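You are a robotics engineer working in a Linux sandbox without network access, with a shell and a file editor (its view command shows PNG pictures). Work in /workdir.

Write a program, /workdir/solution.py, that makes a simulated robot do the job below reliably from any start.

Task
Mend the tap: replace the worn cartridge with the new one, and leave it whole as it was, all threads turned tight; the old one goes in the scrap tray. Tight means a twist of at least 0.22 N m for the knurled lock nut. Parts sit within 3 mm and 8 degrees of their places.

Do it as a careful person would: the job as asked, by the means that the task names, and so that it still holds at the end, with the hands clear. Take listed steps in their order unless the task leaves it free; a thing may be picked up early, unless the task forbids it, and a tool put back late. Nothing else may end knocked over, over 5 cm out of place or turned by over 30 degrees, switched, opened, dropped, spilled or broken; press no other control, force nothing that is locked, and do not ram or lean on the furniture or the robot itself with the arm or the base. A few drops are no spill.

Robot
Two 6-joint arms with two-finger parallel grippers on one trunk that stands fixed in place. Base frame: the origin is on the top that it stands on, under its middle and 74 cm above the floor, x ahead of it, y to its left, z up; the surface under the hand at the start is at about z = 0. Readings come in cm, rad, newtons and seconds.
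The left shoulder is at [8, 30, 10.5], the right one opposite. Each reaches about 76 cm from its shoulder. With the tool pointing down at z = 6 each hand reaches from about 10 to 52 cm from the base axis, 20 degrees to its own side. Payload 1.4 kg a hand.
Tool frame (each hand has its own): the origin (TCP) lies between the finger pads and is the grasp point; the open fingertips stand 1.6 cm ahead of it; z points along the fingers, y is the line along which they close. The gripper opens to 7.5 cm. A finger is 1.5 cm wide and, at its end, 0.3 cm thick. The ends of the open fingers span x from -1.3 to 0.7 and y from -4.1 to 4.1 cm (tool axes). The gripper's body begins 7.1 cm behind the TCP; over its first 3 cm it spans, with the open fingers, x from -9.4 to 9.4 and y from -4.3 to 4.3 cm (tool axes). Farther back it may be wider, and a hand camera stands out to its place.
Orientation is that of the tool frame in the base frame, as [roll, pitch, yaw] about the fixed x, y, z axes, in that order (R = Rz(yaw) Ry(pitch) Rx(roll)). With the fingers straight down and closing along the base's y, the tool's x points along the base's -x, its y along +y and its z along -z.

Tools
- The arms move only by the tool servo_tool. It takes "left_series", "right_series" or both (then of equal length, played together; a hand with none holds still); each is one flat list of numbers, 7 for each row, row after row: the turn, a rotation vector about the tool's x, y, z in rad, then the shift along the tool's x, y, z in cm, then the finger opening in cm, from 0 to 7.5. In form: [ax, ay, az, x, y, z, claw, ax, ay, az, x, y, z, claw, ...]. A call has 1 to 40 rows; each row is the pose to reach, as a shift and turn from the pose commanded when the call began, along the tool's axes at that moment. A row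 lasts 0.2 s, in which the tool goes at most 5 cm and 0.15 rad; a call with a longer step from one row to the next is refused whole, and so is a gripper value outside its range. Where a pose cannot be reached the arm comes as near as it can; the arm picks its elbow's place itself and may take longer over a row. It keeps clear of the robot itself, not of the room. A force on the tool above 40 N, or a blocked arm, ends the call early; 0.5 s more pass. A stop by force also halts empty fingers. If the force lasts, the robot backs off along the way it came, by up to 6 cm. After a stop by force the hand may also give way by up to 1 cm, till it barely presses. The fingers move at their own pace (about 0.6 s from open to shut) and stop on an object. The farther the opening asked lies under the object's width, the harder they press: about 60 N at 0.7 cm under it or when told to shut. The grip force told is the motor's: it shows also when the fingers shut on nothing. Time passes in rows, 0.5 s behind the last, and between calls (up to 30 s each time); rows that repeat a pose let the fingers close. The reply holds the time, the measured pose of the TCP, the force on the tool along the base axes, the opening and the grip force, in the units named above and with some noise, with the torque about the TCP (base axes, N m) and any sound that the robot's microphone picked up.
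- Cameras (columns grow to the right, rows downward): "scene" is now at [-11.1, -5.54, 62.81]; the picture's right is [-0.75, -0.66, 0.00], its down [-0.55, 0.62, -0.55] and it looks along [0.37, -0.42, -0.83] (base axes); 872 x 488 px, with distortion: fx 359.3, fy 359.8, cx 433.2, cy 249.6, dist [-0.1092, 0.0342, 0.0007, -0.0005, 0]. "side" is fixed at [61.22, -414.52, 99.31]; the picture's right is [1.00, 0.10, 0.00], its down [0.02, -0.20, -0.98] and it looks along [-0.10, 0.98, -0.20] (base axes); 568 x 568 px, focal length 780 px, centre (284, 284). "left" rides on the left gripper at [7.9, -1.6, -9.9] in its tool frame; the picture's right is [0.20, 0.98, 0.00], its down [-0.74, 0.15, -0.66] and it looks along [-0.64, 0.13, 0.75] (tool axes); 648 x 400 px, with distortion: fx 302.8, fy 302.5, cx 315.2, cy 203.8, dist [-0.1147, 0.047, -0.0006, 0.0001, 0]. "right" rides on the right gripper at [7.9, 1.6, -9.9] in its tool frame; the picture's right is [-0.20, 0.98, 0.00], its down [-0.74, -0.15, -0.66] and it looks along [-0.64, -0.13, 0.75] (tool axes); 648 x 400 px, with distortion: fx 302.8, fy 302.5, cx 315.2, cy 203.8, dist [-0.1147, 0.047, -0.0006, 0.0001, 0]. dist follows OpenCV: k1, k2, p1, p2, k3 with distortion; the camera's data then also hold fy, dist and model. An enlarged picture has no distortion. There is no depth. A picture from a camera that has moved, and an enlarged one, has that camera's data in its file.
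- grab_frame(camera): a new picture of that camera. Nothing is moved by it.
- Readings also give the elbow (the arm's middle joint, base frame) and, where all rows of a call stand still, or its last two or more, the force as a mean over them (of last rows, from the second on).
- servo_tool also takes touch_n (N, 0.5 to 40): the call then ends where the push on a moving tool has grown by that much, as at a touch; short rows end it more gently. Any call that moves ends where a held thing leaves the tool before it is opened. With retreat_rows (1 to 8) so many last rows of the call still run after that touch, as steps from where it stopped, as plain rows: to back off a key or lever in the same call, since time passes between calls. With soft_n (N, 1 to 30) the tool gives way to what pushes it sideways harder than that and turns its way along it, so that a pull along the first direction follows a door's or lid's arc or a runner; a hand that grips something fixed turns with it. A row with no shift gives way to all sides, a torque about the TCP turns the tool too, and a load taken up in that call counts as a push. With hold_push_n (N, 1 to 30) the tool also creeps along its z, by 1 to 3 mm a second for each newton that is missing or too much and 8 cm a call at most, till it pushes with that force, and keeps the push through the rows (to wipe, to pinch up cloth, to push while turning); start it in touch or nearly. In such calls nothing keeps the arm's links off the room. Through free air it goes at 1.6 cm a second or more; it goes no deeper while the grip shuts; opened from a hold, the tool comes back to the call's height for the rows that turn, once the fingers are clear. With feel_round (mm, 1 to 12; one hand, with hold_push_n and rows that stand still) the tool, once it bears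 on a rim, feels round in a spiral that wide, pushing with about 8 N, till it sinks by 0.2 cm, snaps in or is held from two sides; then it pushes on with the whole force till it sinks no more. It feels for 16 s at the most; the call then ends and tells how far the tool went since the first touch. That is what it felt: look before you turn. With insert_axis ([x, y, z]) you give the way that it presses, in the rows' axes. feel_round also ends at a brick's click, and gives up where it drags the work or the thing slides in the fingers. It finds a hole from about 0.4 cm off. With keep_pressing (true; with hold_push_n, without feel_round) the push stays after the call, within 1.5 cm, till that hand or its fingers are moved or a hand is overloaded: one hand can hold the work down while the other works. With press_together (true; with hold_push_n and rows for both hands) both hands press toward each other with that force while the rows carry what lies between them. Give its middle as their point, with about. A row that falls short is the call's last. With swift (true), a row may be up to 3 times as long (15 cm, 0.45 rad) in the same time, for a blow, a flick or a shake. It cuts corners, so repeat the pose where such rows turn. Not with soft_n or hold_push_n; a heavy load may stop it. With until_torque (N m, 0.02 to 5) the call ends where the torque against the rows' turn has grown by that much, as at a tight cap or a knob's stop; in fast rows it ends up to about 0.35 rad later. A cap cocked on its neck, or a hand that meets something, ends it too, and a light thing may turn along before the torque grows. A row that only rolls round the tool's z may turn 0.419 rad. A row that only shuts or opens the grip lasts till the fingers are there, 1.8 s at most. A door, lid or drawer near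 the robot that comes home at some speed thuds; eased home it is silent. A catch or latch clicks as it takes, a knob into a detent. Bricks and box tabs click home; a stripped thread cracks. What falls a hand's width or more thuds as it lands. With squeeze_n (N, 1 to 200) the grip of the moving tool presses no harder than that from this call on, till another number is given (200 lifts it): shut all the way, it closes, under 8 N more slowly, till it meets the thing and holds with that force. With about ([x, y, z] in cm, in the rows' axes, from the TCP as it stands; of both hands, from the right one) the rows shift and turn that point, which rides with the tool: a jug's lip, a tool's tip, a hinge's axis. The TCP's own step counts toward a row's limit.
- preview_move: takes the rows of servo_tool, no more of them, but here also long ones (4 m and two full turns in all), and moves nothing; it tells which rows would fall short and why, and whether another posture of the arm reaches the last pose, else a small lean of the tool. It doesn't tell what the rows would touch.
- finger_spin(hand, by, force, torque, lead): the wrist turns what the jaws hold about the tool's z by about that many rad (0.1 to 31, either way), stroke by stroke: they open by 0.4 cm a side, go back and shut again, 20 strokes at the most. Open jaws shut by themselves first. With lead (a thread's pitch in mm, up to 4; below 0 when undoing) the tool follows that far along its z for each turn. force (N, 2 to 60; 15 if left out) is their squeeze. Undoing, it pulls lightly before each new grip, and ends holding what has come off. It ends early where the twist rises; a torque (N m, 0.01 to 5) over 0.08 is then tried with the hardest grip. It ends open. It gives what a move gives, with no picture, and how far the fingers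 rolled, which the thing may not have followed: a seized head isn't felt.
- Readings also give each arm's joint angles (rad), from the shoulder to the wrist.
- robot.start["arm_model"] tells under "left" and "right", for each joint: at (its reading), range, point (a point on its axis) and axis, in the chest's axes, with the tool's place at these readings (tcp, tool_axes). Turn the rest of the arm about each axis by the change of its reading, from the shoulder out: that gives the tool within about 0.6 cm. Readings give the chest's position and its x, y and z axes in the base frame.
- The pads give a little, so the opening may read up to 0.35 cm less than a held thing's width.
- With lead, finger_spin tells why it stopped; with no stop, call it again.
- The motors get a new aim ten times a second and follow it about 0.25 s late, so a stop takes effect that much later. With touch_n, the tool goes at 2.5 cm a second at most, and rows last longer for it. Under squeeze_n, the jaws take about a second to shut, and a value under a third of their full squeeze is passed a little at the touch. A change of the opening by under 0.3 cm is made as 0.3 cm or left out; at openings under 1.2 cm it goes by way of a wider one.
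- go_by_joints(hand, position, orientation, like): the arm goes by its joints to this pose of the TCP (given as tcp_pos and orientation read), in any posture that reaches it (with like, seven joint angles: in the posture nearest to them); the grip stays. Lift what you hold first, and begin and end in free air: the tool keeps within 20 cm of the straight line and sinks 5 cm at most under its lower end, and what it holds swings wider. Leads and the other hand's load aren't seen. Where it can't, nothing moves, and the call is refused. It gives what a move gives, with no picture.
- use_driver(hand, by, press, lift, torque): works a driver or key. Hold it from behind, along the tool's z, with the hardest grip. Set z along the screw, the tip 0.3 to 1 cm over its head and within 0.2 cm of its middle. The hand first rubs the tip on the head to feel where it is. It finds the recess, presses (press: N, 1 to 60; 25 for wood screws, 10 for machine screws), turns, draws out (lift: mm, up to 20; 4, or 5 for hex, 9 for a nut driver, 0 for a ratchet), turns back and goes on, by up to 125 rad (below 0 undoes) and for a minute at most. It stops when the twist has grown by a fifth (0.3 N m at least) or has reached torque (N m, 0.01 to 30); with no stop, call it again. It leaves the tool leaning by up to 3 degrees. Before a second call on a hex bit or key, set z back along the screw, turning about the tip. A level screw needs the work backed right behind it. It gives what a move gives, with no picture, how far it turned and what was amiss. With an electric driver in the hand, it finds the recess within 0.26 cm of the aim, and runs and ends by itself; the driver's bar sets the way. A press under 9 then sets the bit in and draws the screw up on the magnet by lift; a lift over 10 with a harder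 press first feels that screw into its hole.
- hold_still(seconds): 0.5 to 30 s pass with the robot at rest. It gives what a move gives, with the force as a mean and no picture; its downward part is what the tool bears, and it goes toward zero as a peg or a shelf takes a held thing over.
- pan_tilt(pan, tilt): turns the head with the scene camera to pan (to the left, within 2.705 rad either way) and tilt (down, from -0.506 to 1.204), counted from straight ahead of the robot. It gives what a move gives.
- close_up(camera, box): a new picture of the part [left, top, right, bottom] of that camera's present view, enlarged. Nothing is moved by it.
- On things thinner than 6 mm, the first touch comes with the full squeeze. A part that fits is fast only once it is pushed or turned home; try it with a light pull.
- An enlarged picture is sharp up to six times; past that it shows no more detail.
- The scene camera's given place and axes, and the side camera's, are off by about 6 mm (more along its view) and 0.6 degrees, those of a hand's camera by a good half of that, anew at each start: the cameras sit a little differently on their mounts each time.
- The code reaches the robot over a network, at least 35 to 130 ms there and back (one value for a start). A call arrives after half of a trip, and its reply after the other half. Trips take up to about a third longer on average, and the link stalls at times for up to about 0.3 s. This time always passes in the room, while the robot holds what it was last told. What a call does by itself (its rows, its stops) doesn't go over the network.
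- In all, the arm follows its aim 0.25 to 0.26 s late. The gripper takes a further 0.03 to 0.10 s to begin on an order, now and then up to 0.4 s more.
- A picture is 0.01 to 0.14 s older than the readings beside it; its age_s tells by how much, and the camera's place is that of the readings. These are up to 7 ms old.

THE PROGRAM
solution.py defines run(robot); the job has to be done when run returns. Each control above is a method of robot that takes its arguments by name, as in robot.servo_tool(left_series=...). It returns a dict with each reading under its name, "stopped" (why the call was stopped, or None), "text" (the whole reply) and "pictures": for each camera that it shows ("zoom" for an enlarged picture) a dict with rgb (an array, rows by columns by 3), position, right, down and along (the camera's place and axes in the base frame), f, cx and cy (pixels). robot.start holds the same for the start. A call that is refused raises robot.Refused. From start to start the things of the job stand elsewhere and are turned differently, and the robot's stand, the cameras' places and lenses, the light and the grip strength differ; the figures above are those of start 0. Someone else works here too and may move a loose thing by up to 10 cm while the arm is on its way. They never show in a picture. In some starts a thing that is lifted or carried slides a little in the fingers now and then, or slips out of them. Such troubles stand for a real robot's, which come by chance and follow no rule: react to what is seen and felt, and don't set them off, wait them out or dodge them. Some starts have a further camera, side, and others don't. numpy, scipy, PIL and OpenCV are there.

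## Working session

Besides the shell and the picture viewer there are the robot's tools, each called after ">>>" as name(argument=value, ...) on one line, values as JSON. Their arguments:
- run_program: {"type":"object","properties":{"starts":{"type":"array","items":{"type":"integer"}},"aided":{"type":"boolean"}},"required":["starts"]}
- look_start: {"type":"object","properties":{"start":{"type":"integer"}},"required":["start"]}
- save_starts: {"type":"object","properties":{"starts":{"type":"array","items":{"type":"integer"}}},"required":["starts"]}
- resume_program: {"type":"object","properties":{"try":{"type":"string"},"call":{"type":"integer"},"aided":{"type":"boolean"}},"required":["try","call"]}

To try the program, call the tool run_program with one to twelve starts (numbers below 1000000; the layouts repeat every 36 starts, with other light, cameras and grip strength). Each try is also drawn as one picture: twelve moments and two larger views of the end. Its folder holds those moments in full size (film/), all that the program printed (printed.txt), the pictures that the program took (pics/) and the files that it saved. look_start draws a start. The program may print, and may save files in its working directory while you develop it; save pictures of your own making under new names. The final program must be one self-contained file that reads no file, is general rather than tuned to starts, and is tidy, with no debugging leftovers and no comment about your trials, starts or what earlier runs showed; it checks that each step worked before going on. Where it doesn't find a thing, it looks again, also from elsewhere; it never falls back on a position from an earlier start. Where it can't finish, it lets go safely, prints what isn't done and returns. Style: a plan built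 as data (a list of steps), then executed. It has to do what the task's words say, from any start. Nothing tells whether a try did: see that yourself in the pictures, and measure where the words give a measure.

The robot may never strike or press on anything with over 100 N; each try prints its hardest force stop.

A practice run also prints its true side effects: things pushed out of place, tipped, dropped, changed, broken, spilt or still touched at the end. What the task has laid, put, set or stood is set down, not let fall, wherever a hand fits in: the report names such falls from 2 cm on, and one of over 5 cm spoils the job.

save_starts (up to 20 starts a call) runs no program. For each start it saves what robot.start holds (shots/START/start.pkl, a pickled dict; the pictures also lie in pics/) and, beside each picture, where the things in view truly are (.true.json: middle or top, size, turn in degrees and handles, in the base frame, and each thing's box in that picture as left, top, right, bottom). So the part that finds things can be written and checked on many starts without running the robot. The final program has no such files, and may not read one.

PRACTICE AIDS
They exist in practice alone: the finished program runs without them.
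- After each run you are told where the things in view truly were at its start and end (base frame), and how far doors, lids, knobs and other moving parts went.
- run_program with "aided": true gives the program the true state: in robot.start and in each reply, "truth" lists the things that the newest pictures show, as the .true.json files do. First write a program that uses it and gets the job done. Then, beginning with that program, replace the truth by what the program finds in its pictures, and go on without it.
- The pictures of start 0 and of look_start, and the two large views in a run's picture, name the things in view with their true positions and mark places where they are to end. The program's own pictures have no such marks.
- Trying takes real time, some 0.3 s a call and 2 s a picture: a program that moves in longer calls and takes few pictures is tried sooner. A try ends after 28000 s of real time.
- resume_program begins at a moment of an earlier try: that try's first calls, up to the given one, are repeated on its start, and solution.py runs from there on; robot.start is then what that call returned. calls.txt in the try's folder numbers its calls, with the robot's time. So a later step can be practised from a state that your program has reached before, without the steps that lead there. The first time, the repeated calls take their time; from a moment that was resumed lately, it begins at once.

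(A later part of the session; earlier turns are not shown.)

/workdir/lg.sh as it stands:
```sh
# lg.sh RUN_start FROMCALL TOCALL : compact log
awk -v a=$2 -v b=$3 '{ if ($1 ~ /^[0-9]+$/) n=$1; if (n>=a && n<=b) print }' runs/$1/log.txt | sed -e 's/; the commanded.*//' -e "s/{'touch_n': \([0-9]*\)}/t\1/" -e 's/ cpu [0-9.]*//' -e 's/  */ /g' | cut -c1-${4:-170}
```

>>> resume_program(try="023_start14", call=317, aided=true)

```text
start 14: the program ran to its end; ended at 568 s after 42 calls; force stops 0; side effects: none; picture: runs/024_start14/film.png
truly, at the start (base frame, cm): new cartridge middle [32.4, -35.0, 3.8], turned -119.0 degrees; chrome dome cover middle [23.5, -20.0, 7.5], turned -90.0 degrees; tap lever middle [19.9, -20.0, 11.3], turned -90.0 degrees; scrap tray top [18.2, -46.7, 0.4], turned -116.0 degrees; shower head carton middle [50.0, 32.0, 4.0], turned -99.0 degrees; leaflet middle [62.6, -21.2, 13.3], turned -91.0 degrees; cartridge carton middle [58.0, -51.0, 4.8], turned -99.0 degrees; scrap tray middle [18.2, -46.7, 1.4], turned -116.0 degrees
truly, at the end (base frame, cm): new cartridge middle [23.5, -20.0, 7.4], turned -90.0 degrees; chrome dome cover middle [23.5, -20.0, 7.5], turned -92.0 degrees; tap lever middle [19.9, -20.0, 11.3], turned -90.0 degrees; worn cartridge middle [18.3, -47.3, 4.2], turned -147.0 degrees; scrap tray top [18.2, -46.7, 0.4], turned -116.0 degrees; shower head carton middle [50.0, 32.0, 4.0], turned -99.0 degrees; scrap tray middle [18.2, -46.7, 1.4], turned -116.0 degrees; leaflet middle [62.6, -21.2, 13.3], turned -91.0 degrees
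```

```bash
cd /workdir && sh lg.sh 024_start14 332 381 170 | grep -v FEEL; grep FEEL runs/024_start14/log.txt | cut -c1-1500
```

```text
332 t522 n15 [ 0.28 0.26 15.24] yaw-0.01 tilt [0.8 1.1] F [3.3 1.2 1.4] Tz 0.05 w 4.12 41.8 
333 t523 n3 [-0.37 -0.05 14.62] yaw-0.01 tilt [0.1 0.8] F [2.7 1.8 1. ] Tz 0.01 w 4.12 41.4 t11 
 see#334 True [0.05 0.13 0.02] [-0.03 0.01 -0.02]
 fit#335 lever sup 0.78 tap [-0.31 -0.02 12.44] yaw -0.1 tilt 0.8 | tool [-0.1 -0.02 2.16] [0.2 0.2] moved 0.04
336 t525 n2 [-0.2 0.07 14.19] yaw-0.01 tilt [-0.8 0.4] F [-3. -1.1 -3.5] Tz 0.01 w 4.12 41.3 t11 
337 t525 n1 [-0.01 0.11 13.92] yaw-0.01 tilt [-0.7 0.6] F [0.6 0.8 0.5] Tz 0.01 w 4.12 40.8 t11 
338 t526 n1 [-0.07 0.06 13.65] yaw-0.01 tilt [-0.8 0.4] F [3. 1.7 1.8] Tz 0.03 w 4.12 41.3 t11 
339 t528 n17 [-0.17 0.04 13.2 ] yaw-0.02 tilt [-0.9 0.7] F [-3.5 -0.5 0.2] Tz -0.07 w 4.12 40.6 t9 row 7 : TOUCH
340 t545 n2 [-0.07 0.02 13.15] yaw-0.01 tilt [-2.5 0.4] F [-2.2 0.5 9.4] Tz -0.02 w 4.12 41.2 {'hold_push_n': 8, 'feel_round': 3} {'the right tool went since the first to
341 t547 n5 [ 0.92 0.25 14.28] yaw-0.01 tilt [-0.3 1. ] F [-3.6 -0.8 -4.6] Tz 0.06 w 4.12 40.9 
342 t548 n2 [ 0.85 0.18 14.86] yaw-0.01 tilt [2. 0.9] F [ 2.4 -0.8 -1. ] Tz 0.01 w 4.12 40.7 
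343 t549 n3 [ 0.42 0.12 14.59] yaw-0.01 tilt [1.1 0.4] F [-0.8 -0.4 -1.4] Tz 0.06 w 4.12 41.8 t11 
 see#344 True [ 0. -0.17 -0.14] [ 0.06 -0.03 0.01]
 fit#345 lever sup 0.84 tap [ 0.66 0.09 12.5 ] yaw 0.2 tilt 3.2 | tool [-0.13 -0.01 2.1 ] [2. 0.1] moved 0.07
346 t551 n3 [ 0.11 -0.11 14.11] yaw-0.02 tilt [-1.4 -0.3] F [-0.1 0.5 0.3] Tz 0.03 w 4.12 41.5 t11 
347 t552 n1 [-0.15 -0.14 13.9 ] yaw-0.02 tilt [-1.9 -0.5] F [0.8 0.6 0.9] Tz 0.02 w 4.12 41.0 t11 
348 t552 n1 [-0.18 -0.06 13.56] yaw-0.02 tilt [-2.1 -0.6] F [ 1.2 -0.6 1.5] Tz 0.03 w 4.12 40.7 t11 
349 t554 n4 [-0.02 0.01 14.24] yaw-0.02 tilt [-1.6 -0.3] F [-2. -1.1 -4.2] Tz 0.03 w 4.12 41.3 
350 t555 n2 [-0.22 -0.14 13.99] yaw-0.02 tilt [-2.1 -0.6] F [2.7 1.9 1.8] Tz 0.04 w 4.12 40.8 
351 t556 n1 [-0.1 -0.11 13.83] yaw-0.02 tilt [-2. -0.6] F [-0.1 0.1 0.9] Tz 0.02 w 4.12 41.0 t11 
352 t556 n1 [-0.05 -0.03 13.58] yaw-0.02 tilt [-2. -0.6] F [ 0.9 -1.5 -0.1] Tz 0.04 w 4.12 41.8 t11 
353 t561 n17 [-0.01 0.11 11.49] yaw-0.02 tilt [-1.8 -0.6] F [-0.8 -2.5 1.8] Tz 0.01 w 4.12 41.4 t9 row 17 : TOUCH
354 t564 n12 [-0.02 0.1 11.37] yaw-0.02 tilt [-1.8 -0.3] F [-2.6 -5.2 1.7] Tz -0.14 w 4.12 41.0 t20 row 10 : TOUCH
355 t565 n2 [-0.06 0.21 11.28] yaw-0.02 tilt [-2.2 -0.4] F [-3.5 -1.9 -2.1] Tz 0.03 w 6.22 0.0 
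356 t567 n8 [ 0. 0.28 15.48] yaw-0.02 tilt [-1.9 -0.3] F [-2.6 -2. -3.6] Tz 0.03 w 6.22 0.1 
357 t568 n2 [-0.24 0.14 15.49] yaw0.04 tilt [-1. 0.1] F [ 1.8 -0.6 0.1] Tz -0.01 w 7.5 0.0 
 see#358 True [ 0.02 0.1 -0.25] [-0.03 -0.06 0.01]
 fit#359 lever sup 0.72 tap [ 0.06 -0.01 9.19] yaw -0.0 tilt 0.6 | tool [-0.45 -0.12 6.3 ] [ 1.4 -0.3] moved 0.13
 TRUTH lever TRUE [19.9, -20.0, 11.3] yaw -90.0 tilt 0
   FEEL time: 545.4 | left_tcp_pos: [39.74, 29.56, 13.11] | left_orientation: [-3.135, -0.003, -3.134] | left_wrist_force: [0.1, -0.4, -0.9] | left_mean force: [-0.19, 0.02, -0.08] | left_ft_torque: [-0.01, -0.01, -0.01] | left_gripper_width: 7.5 | left_finger_force: 0.0 | left_joint angles: [0.007, 0.435, 0.0, 1.271, 1.44, 1.564, 0.016] | left_elbow: [19.09, 29.9, 34.4] | right_tcp_pos: [23.6, -19.71, 13.06] | right_orientation: [-3.138, -0.018, 3.058] | right_wrist_force: [-2.2, 0.5, 9.4] | right_mean force: [-0.29, -0.4, 9.14] | right_ft_torque: [-0.08, 0.03, -0.02] | right_gripper_width: 4.12 | right_finger_force: 41.2 | right_joint angles: [0.419, -0.103, 0.0, 1.902, 1.358, 1.566, 0.504] | right_elbow: [5.39, -30.3, 36.8] | right joints allow a turn about the tool's z of: [1.571, -2.793] | the right tool went since the first touch: [0.03, 0.01, 0.02] | chest position: [0.0, 0.01, 10.5] | chest axes: [[1.0, 0.0, 0.0001], [0.0, 1.0, -0.0001], [-0.0001, 0.0001, 1.0]] | head pan, tilt: [0.0, 1.052]
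```

```bash
cd /workdir && sh lg.sh 023_start15 345 441 150 | grep -E 'fit#|TOUCH|n17|==|!!' | cut -c1-140; echo; sh lg.sh 023_start19 295 355 150 | grep -E 'fit#|TOUCH|t9|==|!!' | cut -c1-140; echo;  sh lg.sh 023_start15 150 197 150 | grep -E 'fit#|TOUCH|t9|==|!!' | cut -c1-140
```

```text
 fit#352 lever sup 0.63 tap [11.92 -0.61 0.89] yaw 97.9 tilt 2.5 | tool [-0.07 -0.01 2.23] [-2.6 0.2] moved 0.13
 fit#352 lever sup 0.63 tap [11.93 -0.66 0.91] yaw 97.8 tilt 3.1 | tool [-0.02 -0.01 2.2 ] [-3.2 0.2] moved 0.26
 fit#352 lever sup 0.69 tap [11.9 -0.48 0.94] yaw 97.5 tilt 1.1 | tool [-0.19 -0.03 2.17] [1. 0.7] moved 0.06
 fit#352 lever sup 0.64 tap [11.93 -0.67 0.91] yaw 97.8 tilt 3.4 | tool [-0. -0.01 2.2 ] [-3.5 0.2] moved 0.50
 fit#352 lever sup 0.57 tap [11.65 0.53 1.12] yaw 98.9 tilt 21.8 | tool [-1.23 -0.03 2. ] [21.2 0.5] moved 0.84
 fit#356 lever sup 0.66 tap [-0.23 -0.3 12.44] yaw 0.2 tilt 0.4 | tool [ 0.03 -0.02 2.2 ] [ 0.8 -0.1] moved 0.22
 fit#356 lever sup 0.69 tap [-0.3 -0.32 12.46] yaw -0.7 tilt 1.4 | tool [ 0.09 -0.04 2.18] [-0.2 0.4] moved 0.10
 fit#356 lever sup 0.79 tap [-0.1 -0.29 12.47] yaw -0.2 tilt 3.1 | tool [-0.11 -0.03 2.16] [4. 0.2] moved 0.28
368 t555 n17 [ 0.02 0.09 13.22] yaw0.12 tilt [-4.3 -0.7] F [-3.6 -3.4 -2. ] Tz -0.01 w 4.1 42.2 t9 row 6 : TOUCH
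 fit#373 lever sup 0.78 tap [-0.09 0.02 12.54] yaw 0.3 tilt 0.5 | tool [-0.08 -0.03 2.15] [3.7 0.3] moved 0.04
377 t563 n17 [-0.01 0.09 13.23] yaw0.13 tilt [-3.7 0. ] F [-2.3 -3.7 -1.2] Tz -0.01 w 4.1 42.4 t9 row 7 : TOUCH
 fit#382 lever sup 0.78 tap [-0.11 -0.11 12.37] yaw 0.0 tilt 0.4 | tool [-0.09 -0.03 2.16] [3.8 0.2] moved 0.03
390 t575 n17 [ 0.02 0.03 13.22] yaw0.12 tilt [-3.8 0.2] F [-1.9 -1.4 1.4] Tz 0.04 w 4.1 42.5 t9 row 7 : TOUCH
 fit#395 lever sup 0.79 tap [-0.11 -0.02 12.76] yaw -0.1 tilt 0.6 | tool [-0.08 -0.03 2.15] [3.7 0.3] moved 0.03
399 t584 n17 [ 0.02 0.07 13.25] yaw0.12 tilt [-4.2 -0.1] F [-3.8 -4.1 -2.2] Tz -0.01 w 4.1 41.9 t9 row 6 : TOUCH
 fit#404 lever sup 0.77 tap [-0.08 -0.03 12.52] yaw -0.0 tilt 0.4 | tool [-0.1 -0.03 2.16] [3.9 0.2] moved 0.04
408 t592 n17 [-0.03 0.06 13.22] yaw0.12 tilt [-3.9 -0.2] F [-1.6 -2.6 0.7] Tz 0.01 w 4.1 42.0 t9 row 7 : TOUCH
!! TROUBLE the lever doesn't go on
== 15 press on the lever 1 call 409 real 1182
 fit#413 lever sup 0.78 tap [-0.1 -0.03 12.6 ] yaw -0.1 tilt 0.4 | tool [-0.08 -0.03 2.15] [3.7 0.3] moved 0.04
417 t600 n17 [-0.04 0.04 13.22] yaw0.12 tilt [-4. -0.1] F [-2.1 -1.5 1.1] Tz 0.0 w 4.1 42.0 t9 row 6 : TOUCH
 fit#422 lever sup 0.78 tap [-0.02 -0.13 12.5 ] yaw -0.1 tilt 0.1 | tool [-0.1 -0.03 2.17] [3.9 0.3] moved 0.04
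426 t609 n17 [ 0.04 0.06 13.2 ] yaw0.12 tilt [-3.6 -0. ] F [-1.7 -2.5 -0.4] Tz 0.04 w 4.1 42.1 t9 row 7 : TOUCH
 fit#431 lever sup 0.76 tap [-0.08 -0.11 12.55] yaw -0.0 tilt 0.6 | tool [-0.07 -0.03 2.14] [3.6 0.2] moved 0.05
435 t619 n17 [ 0.13 0.05 11.49] yaw0.12 tilt [-3.3 -0.3] F [4.2 2.7 6.4] Tz 0.02 w 4.1 41.9 t9 
 fit#441 lever sup 0.75 tap [ 0.02 -0.02 9.24] yaw -0.4 tilt 0.3 | tool [-0.28 0.1 6.28] [1.5 0.2] moved 0.07
== 16 take the hand away 0 call 441 real 1257

 fit#298 dome sup 0.87 tap [ 14.65 -17.43 0.92] yaw -28.2 tilt 0.5 | tool [ 0.01 -0.01 1.77] [0.2 0.7] moved 0.06
300 t482 n6 [ 2.46 -1.33 14.18] yaw0.11 tilt [ 7.4 -2.5] F [ 1.3 -2.7 -0.2] Tz -0.03 w 5.33 42.7 t11 row 6 : TOUCH
 fit#302 dome sup 0.34 tap [ 2.55 -1.47 11.81] yaw -12.2 tilt 10.8 | tool [0.28 0.03 2.38] [2.7 0.5] moved 0.67
 fit#302 dome sup 0.40 tap [ 2.43 -1.55 11.5 ] yaw -1.4 tilt 4.3 | tool [ 0.45 -0.03 2.67] [-6.6 0.7] moved 0.96
 fit#302 dome sup 0.42 tap [ 3.02 -1.43 11.88] yaw -9.1 tilt 16.8 | tool [-0.19 0.01 2.37] [8.9 0.8] moved 0.62
 fit#302 dome sup 0.36 tap [ 2.32 -1.43 13.1 ] yaw -6.7 tilt 13.5 | tool [0.34 0. 1.07] [-20.1 -0.7] moved 0.64
 fit#302 dome sup 0.46 tap [ 3.58 -1.35 11.79] yaw -3.9 tilt 28.6 | tool [-0.74 0.03 2.53] [20.6 0.1] moved 0.92
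 fit#303 dome sup 0.51 tap [ 2.54 -1.45 11.81] yaw 3.0 tilt 11.0 | tool [0.29 0.04 2.38] [3. 0.5] moved 0.68
 fit#303 dome sup 0.46 tap [ 3.09 -1.42 12.17] yaw -10.0 tilt 21.2 | tool [-0.3 -0.01 2.09] [13.2 1.4] moved 0.37
 fit#303 dome sup 0.38 tap [ 2.17 -1.57 11.55] yaw -1.7 tilt 5.3 | tool [ 0.7 -0.02 2.59] [-10.3 0.8] moved 0.97
 fit#303 dome sup 0.44 tap [ 3.31 -1.35 12.64] yaw -2.5 tilt 34.1 | tool [-0.59 0. 1.65] [25.8 -0.3] moved 0.13
 fit#303 dome sup 0.36 tap [ 2.43 -1.49 12.25] yaw -4.1 tilt 21.5 | tool [ 0.35 -0.02 1.93] [-27.3 0.1] moved 0.30
 fit#303 dome sup 0.37 tap [ 4.04 -1.26 13.12] yaw -0.8 tilt 50.3 | tool [-1.37 -0.01 1.27] [39. -0.1] moved 0.76
 fit#303 dome sup 0.42 tap [ 2.27 -1.52 11.84] yaw -3.4 tilt 33.9 | tool [0.56 0. 2.31] [-37.6 -0.1] moved 0.81
 fit#303 dome sup 0.34 tap [ 2.7 -1.44 12.35] yaw 0.4 tilt 64.5 | tool [ 0.06 -0. 1.87] [48.1 0.9] moved 1.02
 fit#303 dome sup 0.43 tap [ 1.69 -1.56 12.09] yaw -2.4 tilt 51.8 | tool [1.11 0.01 1.99] [-49.2 -1.3] moved 0.73
 fit#303 dome sup 0.35 tap [ 3.76 -1.29 12.68] yaw 3.7 tilt 80.6 | tool [-1.05 0.01 1.67] [54.9 0.8] moved 0.58
 fit#303 dome sup 0.30 tap [ 1.69 -1.5 12.7 ] yaw 1.6 tilt 65.5 | tool [1.02 0.03 1.38] [-54.7 0.1] moved 0.29
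 fit#303 dome sup 0.32 tap [ 3.13 -1.39 12.78] yaw 7.2 tilt 94.0 | tool [-0.42 -0.02 1.49] [57.2 0. ] moved 0.81
 fit#303 dome sup 0.37 tap [ 1.45 -1.57 12.39] yaw 4.0 tilt 79.4 | tool [1.31 0.01 1.67] [-57.2 -0.2] moved 0.86
305 t487 n6 [ 2.79 -1.14 13.73] yaw0.11 tilt [ 3.9 -3.7] F [-2.4 -4.2 -2.5] Tz 0.03 w 5.33 42.9 t11 row 6 : TOUCH
 fit#310 dome sup 0.91 tap [ 0.05 -0.03 12.14] yaw 3.6 tilt 1.1 | tool [-0.07 -0.01 2.91] [2.6 0.4] moved 0.64
 fit#315 dome sup 0.88 tap [ 14.31 -16.75 8.36] yaw -33.9 tilt 0.9 | tool [-0.07 -0.01 2.9 ] [2.6 0.4] moved 0.01
317 t503 n21 [ 14.25 -16.84 2.96] yaw-0.52 tilt [-2.9 2. ] F [-1. 0.4 0.1] Tz 0.0 w 5.33 42.5 t6 row 14 : TOUCH
318 t505 n11 [ 14.29 -16.87 2.96] yaw-0.52 tilt [-3.2 1.9] F [2.8 1.9 2.3] Tz -0.01 w 5.33 42.6 t6 row 6 : TOUCH
 fit#322 dome sup 0.87 tap [ 14.2 -16.83 0.07] yaw -33.2 tilt 0.5 | tool [-0.01 -0.26 7.17] [3.4 0.7] moved 0.08
 fit#325 dome sup 0.89 tap [ 14.25 -16.79 0.07] yaw -31.9 tilt 0.6 | tool [-0.2 0.05 7.29] [0.5 0.6] moved 0.07
 fit#330 dome sup 0.89 tap [ 14.27 -16.78 -0. ] yaw -30.5 tilt 0.6 | tool [ 0.13 -0.08 3.08] [-0.1 0.8] moved 0.07
 fit#336 dome sup 0.87 tap [ 14.41 -16.79 1.07] yaw -34.7 tilt 0.8 | tool [-0. -0.01 2. ] [0. 0.7] moved 0.04
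 fit#340 dome sup 0.89 tap [-0.24 -0.31 12.51] yaw -2.1 tilt 0.3 | tool [ 0. -0.01 1.99] [0.1 0.6] moved 0.01
 fit#345 dome sup 0.87 tap [ 0.01 -0.09 8.62] yaw -0.5 tilt 0.4 | tool [-0. -0.01 2. ] [0.1 0.7] moved 0.02
349 t536 n15 [-0.02 0.06 8.01] yaw0.09 tilt [-0.2 0.4] F [-0.6 -1.1 1.3] Tz 0.01 w 5.42 41.4 t9 row 15 : TOUCH
350 t539 n12 [-0.02 0.02 7.87] yaw0.09 tilt [-0.3 0.8] F [-2.6 -2.5 2.1] Tz -0.05 w 5.42 41.9 t20 row 11 : TOUCH
 fit#355 dome sup 0.92 tap [ 0.01 -0.01 5.89] yaw 2.9 tilt 0.2 | tool [ 0.15 -0.24 7.53] [0.1 0.4] moved 0.09
== 15 press on the lever 0 call 355 real 1083

 fit#154 new cartridge sup 0.90 tap [-10.59 -5.61 1.37] yaw -87.1 tilt 0.4 | tool [ 0.59 -0.01 5.82] [-7.4 0. ] moved 0.09
 fit#158 new cartridge sup 0.77 tap [-0.54 -0.05 8.37] yaw -178.9 tilt 1.2 | tool [0.62 0. 5.81] [-7.7 -0.2] moved 0.03
 fit#163 new cartridge sup 0.77 tap [-14.04 -2.01 8.65] yaw -176.8 tilt 0.3 | tool [ 0.6 -0.01 5.74] [-7. -0.] moved 0.07
165 t282 n21 [-14.04 -2.42 5.99] yaw0.25 tilt [6.7 1.5] F [-1.3 -2.1 0.8] Tz -0.04 w 2.24 42.5 t6 row 14 : TOUCH
166 t283 n11 [-14.06 -2.41 5.99] yaw0.25 tilt [6.6 1.5] F [-0.4 -2.2 1.8] Tz 0.05 w 2.24 41.9 t6 row 4 : TOUCH
 fit#170 new cartridge sup 0.86 tap [-13.97 -2.38 0.2 ] yaw -177.9 tilt 0.7 | tool [ 0.91 -0.1 10.25] [-6.5 -0.1] moved 0.04
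 fit#173 new cartridge sup 0.79 tap [-13.89 -2.49 0.17] yaw -177.9 tilt 0.5 | tool [ 0.3 -0.33 10.4 ] [-0.1 0. ] moved 0.14
 fit#178 new cartridge sup 0.82 tap [-14.07 -2.53 0.13] yaw -177.6 tilt 0.4 | tool [0.16 0.04 6.96] [ 0.1 -0.3] moved 0.20
 fit#184 new cartridge sup 0.79 tap [-14.08 -2.26 1.31] yaw -177.3 tilt 0.6 | tool [-0.06 0.01 5.85] [ 0.2 -0.2] moved 0.02
 fit#188 new cartridge sup 0.86 tap [-0.07 -0.08 8.41] yaw 179.9 tilt 0.5 | tool [-0.04 0.01 5.88] [-0.1 -0.2] moved 0.04
192 t313 n29 [-0.05 0.05 9.39] yaw0.10 tilt [0.1 0.1] F [1. 1.2 2.9] Tz 0.05 w 2.24 42.4 t9 row 29 : TOUCH
 fit#197 new cartridge sup 0.79 tap [0.05 0.01 3.69] yaw -0.3 tilt 0.6 | tool [ 0.15 -0.12 9.85] [0.4 0.1] moved 0.10
== 12 screw the lock nut tight 0 call 197 real 612
```

```bash
cd /workdir && sh lg.sh 023_start19 284 309 200 | grep -v 'fit#30[23]'; sed -n '299,301p' runs/023_start19/calls.txt | cut -c1-300
```

```text
285 t465 n13 [ 14.41 -16.97 7.44] yaw-0.47 tilt [-0.4 0.4] F [-0.4 0.7 1.9] Tz -0.02 w 7.44 0.0 
 fit#287 dome sup 0.88 tap [ 14.5 -17.33 -0.04] yaw -23.1 tilt 0.5 | tool [-0.32 -0.3 7.47] [0.6 0.7] moved 0.23
 grasp dome at [ 36.78 -26.39 1.91] swivel -0.37 lean [ 0. -0.] grip angle 0
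288 t466 n2 [ 14.4 -17.18 7.34] yaw-0.33 tilt [-0.3 0.4] F [-3.2 0.3 0. ] Tz -0.09 w 7.44 0.0 
289 t468 n6 [ 14.5 -17.21 5.56] yaw-0.29 tilt [-0.4 0.3] F [-0.2 -0.8 2.1] Tz -0.04 w 7.44 0.0 t11 
290 t470 n8 [ 14.48 -17.28 2.94] yaw-0.29 tilt [-0.4 0.3] F [-0.3 -0.5 2.3] Tz -0.04 w 7.44 0.1 t11 
 fit#292 dome sup 0.88 tap [ 14.55 -17.29 -0.14] yaw -27.0 tilt 0.7 | tool [-0.09 0. 3.08] [0.2 0.8] moved 0.11
293 t472 n3 [ 14.6 -17.28 2.27] yaw-0.29 tilt [-0.2 0.4] F [-0.3 0.4 2.3] Tz -0.02 w 7.44 0.2 t8 
294 t473 n2 [ 14.49 -17.3 1.79] yaw-0.29 tilt [-0.4 0.3] F [ 0.8 -1.1 1.5] Tz -0.06 w 7.44 0.1 t8 
295 t474 n2 [ 14.54 -17.32 1.68] yaw-0.29 tilt [-0.1 0.3] F [-4.2 0.3 1.9] Tz -0.05 w 5.39 41.9 {'squeeze_n': 45} 
296 t476 n4 [ 14.67 -17.43 2.68] yaw-0.29 tilt [-0.2 0.4] F [ 0.4 0.1 -3.2] Tz -0.08 w 5.39 41.3 
 fit#298 dome sup 0.87 tap [ 14.65 -17.43 0.92] yaw -28.2 tilt 0.5 | tool [ 0.01 -0.01 1.77] [0.2 0.7] moved 0.06
299 t480 n16 [ 2.2 -1.4 14.35] yaw0.13 tilt [ 5.9 -2.5] F [10.7 -3.7 -0.7] Tz 0.11 w 5.33 42.5 
300 t482 n6 [ 2.46 -1.33 14.18] yaw0.11 tilt [ 7.4 -2.5] F [ 1.3 -2.7 -0.2] Tz -0.03 w 5.33 42.7 t11 row 6 : TOUCH
 see#301 True [-0.09 -0.23 -0.16] [ 0.06 -0.02 0.03]
304 t485 n8 [ 2.47 -1.26 13.94] yaw0.10 tilt [ 3.5 -3.6] F [ 3.9 -6.2 1.7] Tz -0.02 w 5.33 42.2 t11 
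305 t487 n6 [ 2.79 -1.14 13.73] yaw0.11 tilt [ 3.9 -3.7] F [-2.4 -4.2 -2.5] Tz 0.03 w 5.33 42.9 t11 row 6 : TOUCH
306 t488 n3 [ 2.52 -1.16 14.67] yaw0.11 tilt [ 3.6 -3.8] F [-3.1 -2.3 -2.9] Tz -0.01 w 5.33 42.2 
307 t489 n3 [ 0.28 -0.05 15.7 ] yaw0.10 tilt [-3.2 -0.2] F [-3.1 -4.1 -2.9] Tz 0.08 w 5.33 42.4 
308 t490 n4 [ 0.24 -0.12 15.01] yaw0.09 tilt [-3.8 -0.2] F [0.6 0.2 1.9] Tz 0.02 w 5.33 43.1 t11 
 see#309 True [ 0.16 -0.06 0.39] [-0.07 0.1 0.03]
 fit#310 dome sup 0.91 tap [ 0.05 -0.03 12.14] yaw 3.6 tilt 1.1 | tool [-0.07 -0.01 2.91] [2.6 0.4] moved 0.64
299 479.6 s servo_tool
300 481.5 s servo_tool
301 481.6 s grab_frame
```

```bash
cd /workdir && sh lg.sh 023_start0 186 267 170 | grep -v see# | sed -e "s/{'until_torque': 0.25}/UT/" -e 's/tilt \[[^]]*\] //' | cut -c1-125
```

```text
187 t318 n2 [-0.09 -0.16 15.08] yaw0.09 F [4.5 3.8 2.1] Tz 0.05 w 4.81 39.0 
 spot lock nut at [ 34. -21.5 0. ] r 29 swivel 0.00 lean [-0. -0.] part tilt 0 room 3.4
189 t322 n10 [ 10.12 -12.62 11.48] yaw0.25 F [-6. -1. -2.9] Tz -0.05 w 4.81 38.7 
 fit#191 lock nut sup 0.91 tap [ 10.22 -12.61 8.69] yaw 150.9 tilt 0.7 | tool [-0.08 -0.01 2.79] [-0.3 0.4] moved 0.01
192 t326 n15 [ 10.17 -12.55 4.8 ] yaw0.26 F [-0.3 -0.5 1.5] Tz 0.01 w 4.81 38.0 t11 
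193 t331 n21 [ 10.25 -12.53 2.57] yaw0.26 F [-0.4 -0.2 1.5] Tz -0.04 w 4.81 38.8 t6 row 18 : TOUCH
194 t332 n8 [ 10.26 -12.56 2.57] yaw0.26 F [1.1 0.4 2.4] Tz 0.01 w 4.81 38.9 t6 row 4 : TOUCH
195 t333 n2 [ 10.17 -12.53 2.57] yaw0.26 F [1.8 0.8 0.1] Tz -0.07 w 6.92 0.0 
196 t336 n9 [ 10.09 -12.49 7.37] yaw0.26 F [ 1.2 -0.1 -3.6] Tz -0.04 w 6.92 0.2 
 fit#198 lock nut sup 0.90 tap [ 10.28 -12.52 -0.11] yaw 153.3 tilt 0.4 | tool [-0.14 -0.08 7.49] [-0.4 0.3] moved 0.16
 laid {'lock nut': 'TRUE [34.0, -22.4, 0.8] yaw -168.0 tilt 0'}
 grasp lock nut at [ 33.82 -21.79 1.74] swivel 0.01 lean [ 0. -0.] grip angle 0
199 t338 n2 [ 10.27 -12.51 7.56] yaw0.27 F [-5.3 -0.9 -1.8] Tz -0.04 w 6.92 0.0 
 fit#201 lock nut sup 0.91 tap [ 10.25 -12.64 -0.1 ] yaw 153.5 tilt 0.5 | tool [ 0.11 -0.14 7.66] [-0.4 0.6] moved 0.13
 grasp lock nut at [ 33.78 -21.92 1.75] swivel 0.01 lean [ 0. -0.] grip angle 0
202 t339 n1 [ 10.33 -12.65 7.58] yaw0.27 F [-1.2 0.3 0.2] Tz -0.03 w 6.92 0.0 
203 t341 n7 [ 10.02 -12.75 5.38] yaw0.27 F [ 0.7 -0.2 2.9] Tz -0.04 w 6.92 0.0 t11 
204 t344 n8 [ 10.28 -12.63 2.88] yaw0.27 F [-0.5 0.7 1.9] Tz -0.01 w 6.92 0.0 t11 
 fit#206 lock nut sup 0.89 tap [ 10.32 -12.53 -0.13] yaw 149.5 tilt 0.4 | tool [-0.08 0.07 3. ] [0.1 0.7] moved 0.13
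207 t345 n3 [ 10.31 -12.52 2.17] yaw0.27 F [-0.5 0.1 2.6] Tz -0.01 w 6.92 0.1 t8 
208 t346 n1 [ 10.29 -12.5 1.69] yaw0.28 F [-0.3 -0.9 2.7] Tz 0.01 w 6.92 0.0 t8 
209 t348 n2 [ 10.32 -12.46 1.71] yaw0.28 F [1.1 0.3 2.9] Tz 0.0 w 4.84 40.7 {'squeeze_n': 45} 
210 t349 n4 [ 10.47 -12.36 2.85] yaw0.28 F [ 0.1 -1.1 -3.1] Tz 0.0 w 4.84 40.6 
 fit#212 lock nut sup 0.82 tap [ 10.47 -12.36 0.93] yaw 148.0 tilt 1.3 | tool [ 0. -0.01 1.93] [1. 0.6] moved 0.10
213 t353 n13 [ 0.11 -0.13 14.83] yaw0.10 F [ 1.5 -0.9 -4.2] Tz 0.04 w 4.84 40.6 
214 t354 n2 [-0.05 -0.13 14.63] yaw0.09 F [1.4 1.5 1.3] Tz 0.05 w 4.84 40.3 t11 
 fit#216 lock nut sup 0.89 tap [-0.06 -0.19 12.7 ] yaw 135.0 tilt 0.3 | tool [-0. -0.01 1.93] [0.7 0.7] moved 0.01
217 t356 n3 [ 0.1 -0.12 13.94] yaw0.09 F [-0.5 -0.2 2.4] Tz 0.06 w 4.84 40.4 t11 
218 t357 n2 [-0.04 0. 13.4 ] yaw0.09 F [2.1 1.1 1.3] Tz 0.06 w 4.84 40.4 t11 
219 t359 n7 [ 0.02 0.08 11.17] yaw0.09 F [ 0.2 -0.6 0.8] Tz -0.02 w 4.84 40.4 t11 
 fit#221 lock nut sup 0.86 tap [0.04 0.09 9.24] yaw 128.9 tilt 0.6 | tool [-0.01 -0.01 1.95] [1.2 0.5] moved 0.02
222 t360 n2 [-0.01 -0.03 10.85] yaw0.09 F [ 0.7 -1.5 0.5] Tz 0.08 w 4.84 40.6 t11 
223 t361 n1 [ 0.05 0. 10.5 ] yaw0.09 F [-0.2 -0.3 1.5] Tz 0.05 w 4.84 40.7 t11 
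224 t362 n1 [ 0.01 0. 10.17] yaw0.09 F [0.3 0.5 2. ] Tz 0.04 w 4.84 40.8 t11 
225 t366 n17 [0.03 0.04 8.32] yaw0.09 F [-3.4 -3.5 0.3] Tz 0.0 w 4.84 40.5 t9 row 17 : TOUCH
226 t368 n2 [0.05 0.02 8.34] yaw0.09 F [-0.4 -0.8 0.1] Tz -0.03 w 6.92 0.1 
227 t369 n2 [0.05 0.02 8.34] yaw0.09 F [ 0.2 -0.8 -0.6] Tz 0.01 w 6.92 0.0 
228 t372 n13 [-0.26 0.03 8.08] yaw2.86 F [1.7 4.8 1.5] Tz -0.03 w 6.92 0.1 {'swift': True} 
229 t375 n2 [-0.23 0.12 8.12] yaw2.89 F [0.3 1.1 2.3] Tz -0.02 w 4.73 11.1 {'squeeze_n': 15} 
230 t379 n20 [0.31 0.14 7.91] yaw0.24 F [3.5 2.3 2.3] Tz 0.03 w 4.73 11.5 UT 
231 t382 n11 [ 0.12 -0.26 7.85] yaw-1.23 F [ 4.6 -0.5 2.1] Tz 0.08 w 4.73 11.6 UT 
232 t384 n2 [ 0.14 -0.34 7.83] yaw-1.24 F [1.1 0.3 0. ] Tz -0.01 w 6.92 0.1 
233 t387 n12 [-0.15 0.36 8.04] yaw1.51 F [1.9 3.8 0.9] Tz 0.01 w 6.92 0.2 {'swift': True} 
234 t389 n6 [-0.11 0.02 8.09] yaw2.86 F [2.5 3.6 1.2] Tz -0.02 w 6.92 0.0 {'swift': True} 
235 t392 n2 [-0.09 0.06 8.04] yaw2.89 F [-3. -3.3 -0.8] Tz 0.01 w 4.76 13.9 {'squeeze_n': 15} 
236 t396 n20 [0.16 0.11 7.82] yaw0.24 F [3.9 1.9 2.3] Tz 0.13 w 4.73 13.2 UT 
237 t399 n11 [ 0.08 -0.09 7.74] yaw-1.23 F [1.5 0. 0.5] Tz 0.08 w 4.73 12.5 UT 
238 t400 n2 [-0.04 0.08 7.77] yaw-1.25 F [3.2 1.2 0.7] Tz 0.05 w 6.94 0.2 
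239 t403 n12 [-0.14 0.32 8. ] yaw1.50 F [3.3 4.1 0.5] Tz -0.02 w 6.94 0.0 {'swift': True} 
240 t405 n6 [-0.13 0.03 7.94] yaw2.86 F [1.9 3.5 0.8] Tz -0.04 w 6.94 0.0 {'swift': True} 
241 t408 n2 [-0.13 0.11 7.92] yaw2.89 F [-2.3 -2.2 -0.3] Tz -0.03 w 4.78 15.0 {'squeeze_n': 15} 
242 t412 n20 [0.18 0.09 7.72] yaw0.24 F [4.2 1.8 1.7] Tz 0.09 w 4.76 14.2 UT 
243 t415 n11 [ 0.05 -0.08 7.6 ] yaw-1.23 F [ 3.7 -0.6 2.9] Tz 0.08 w 4.73 12.8 UT 
244 t417 n2 [ 0.09 -0.14 7.59] yaw-1.24 F [ 1. -0.9 -0.2] Tz -0.01 w 6.94 0.0 
245 t420 n12 [-0.1 0.12 7.73] yaw1.50 F [3.9 4. 1.2] Tz 0.0 w 6.94 0.2 {'swift': True} 
246 t422 n6 [0.01 0.06 7.79] yaw2.86 F [2.4 3.4 0.2] Tz -0.03 w 6.94 0.0 {'swift': True} 
247 t424 n2 [-0.01 0.14 7.76] yaw2.90 F [-1.6 -4.5 0.3] Tz 0.06 w 4.81 16.1 {'squeeze_n': 15} 
248 t429 n20 [0.04 0.05 7.54] yaw0.24 F [3.9 2.7 1.7] Tz 0.06 w 4.76 13.6 UT 
249 t432 n11 [0.04 0.04 7.48] yaw-1.21 F [0.9 1. 2.8] Tz 0.13 w 4.73 11.3 UT 
250 t433 n2 [-0.05 0.2 7.58] yaw-1.24 F [-0.1 -0.4 2.9] Tz 0.05 w 6.94 0.0 
251 t436 n12 [-0.25 0.29 7.65] yaw1.51 F [2.4 3.6 0.2] Tz -0.02 w 6.94 0.0 {'swift': True} 
252 t438 n6 [-0.16 0.14 7.71] yaw2.86 F [1.2 3.5 0.6] Tz -0.05 w 6.94 0.1 {'swift': True} 
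253 t440 n2 [-0.24 0.14 7.69] yaw2.90 F [ 0.7 2.4 -0.6] Tz -0.01 w 4.76 13.8 {'squeeze_n': 15} 
254 t445 n20 [0.28 0.22 7.55] yaw0.51 F [-3.7 -2.3 0.8] Tz -0.14 w 4.76 13.4 UT row 20 : the torque grew by the amount asked
255 t447 n2 [0.28 0.21 7.56] yaw0.52 F [0.9 0.1 0.3] Tz 0.0 w 6.94 0.1 
256 t448 n2 [-0.06 0.16 7.81] yaw0.85 F [-2.5 -3.6 -2. ] Tz -0.03 w 6.94 0.1 {'swift': True} 
257 t449 n2 [0.04 0.02 7.83] yaw0.87 F [-0.5 -0.1 0.1] Tz -0.08 w 4.81 59.9 {'squeeze_n': 60} 
258 t451 n4 [0.06 0.03 7.83] yaw0.87 F [-2.6 -5.2 0.2] Tz 0.11 w 4.81 59.9 
259 t452 n4 [ 0.13 -0.06 7.84] yaw0.86 F [1.2 4.6 3.2] Tz 0.42 w 4.81 59.8 
260 t454 n4 [ 0.15 -0.07 7.85] yaw0.84 F [-5.4 -3.6 -1.2] Tz 0.52 w 4.81 59.8 
261 t455 n4 [ 0.15 -0.06 7.84] yaw0.82 F [1.6 5.6 2.4] Tz 0.62 w 4.81 59.6 
262 t456 n2 [ 0.09 -0.01 7.84] yaw0.82 F [-1. -2.1 -0.3] Tz 0.06 w 4.81 59.4 
263 t457 n2 [-0.04 -0.11 7.78] yaw0.83 F [3.8 3.6 0.6] Tz 0.0 w 6.92 0.1 
264 t460 n10 [ 0.08 -0.13 13.59] yaw0.85 F [-1.1 -1.5 -2.1] Tz -0.01 w 6.92 0.0 
265 t462 n8 [ 0.04 -0.02 13.68] yaw0.13 F [3.4 2.4 1.8] Tz 0.07 w 7.49 0.0 
 fit#267 lock nut sup 0.90 tap [-0. -0.02 5.93] yaw 1.9 tilt 0.2 | tool [-0.12 -0.12 7.76] [0.7 0.4] moved 0.03
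 TRUTH lock nut TRUE [23.5, -10.0, 6.7] yaw 165.0 tilt 0
== 13 put on the red ring 0 call 267 real 950
 grasp red ring at [15.86 5.59 2.32] swivel -0.03 lean [-0. -0.] grip angle 0
```

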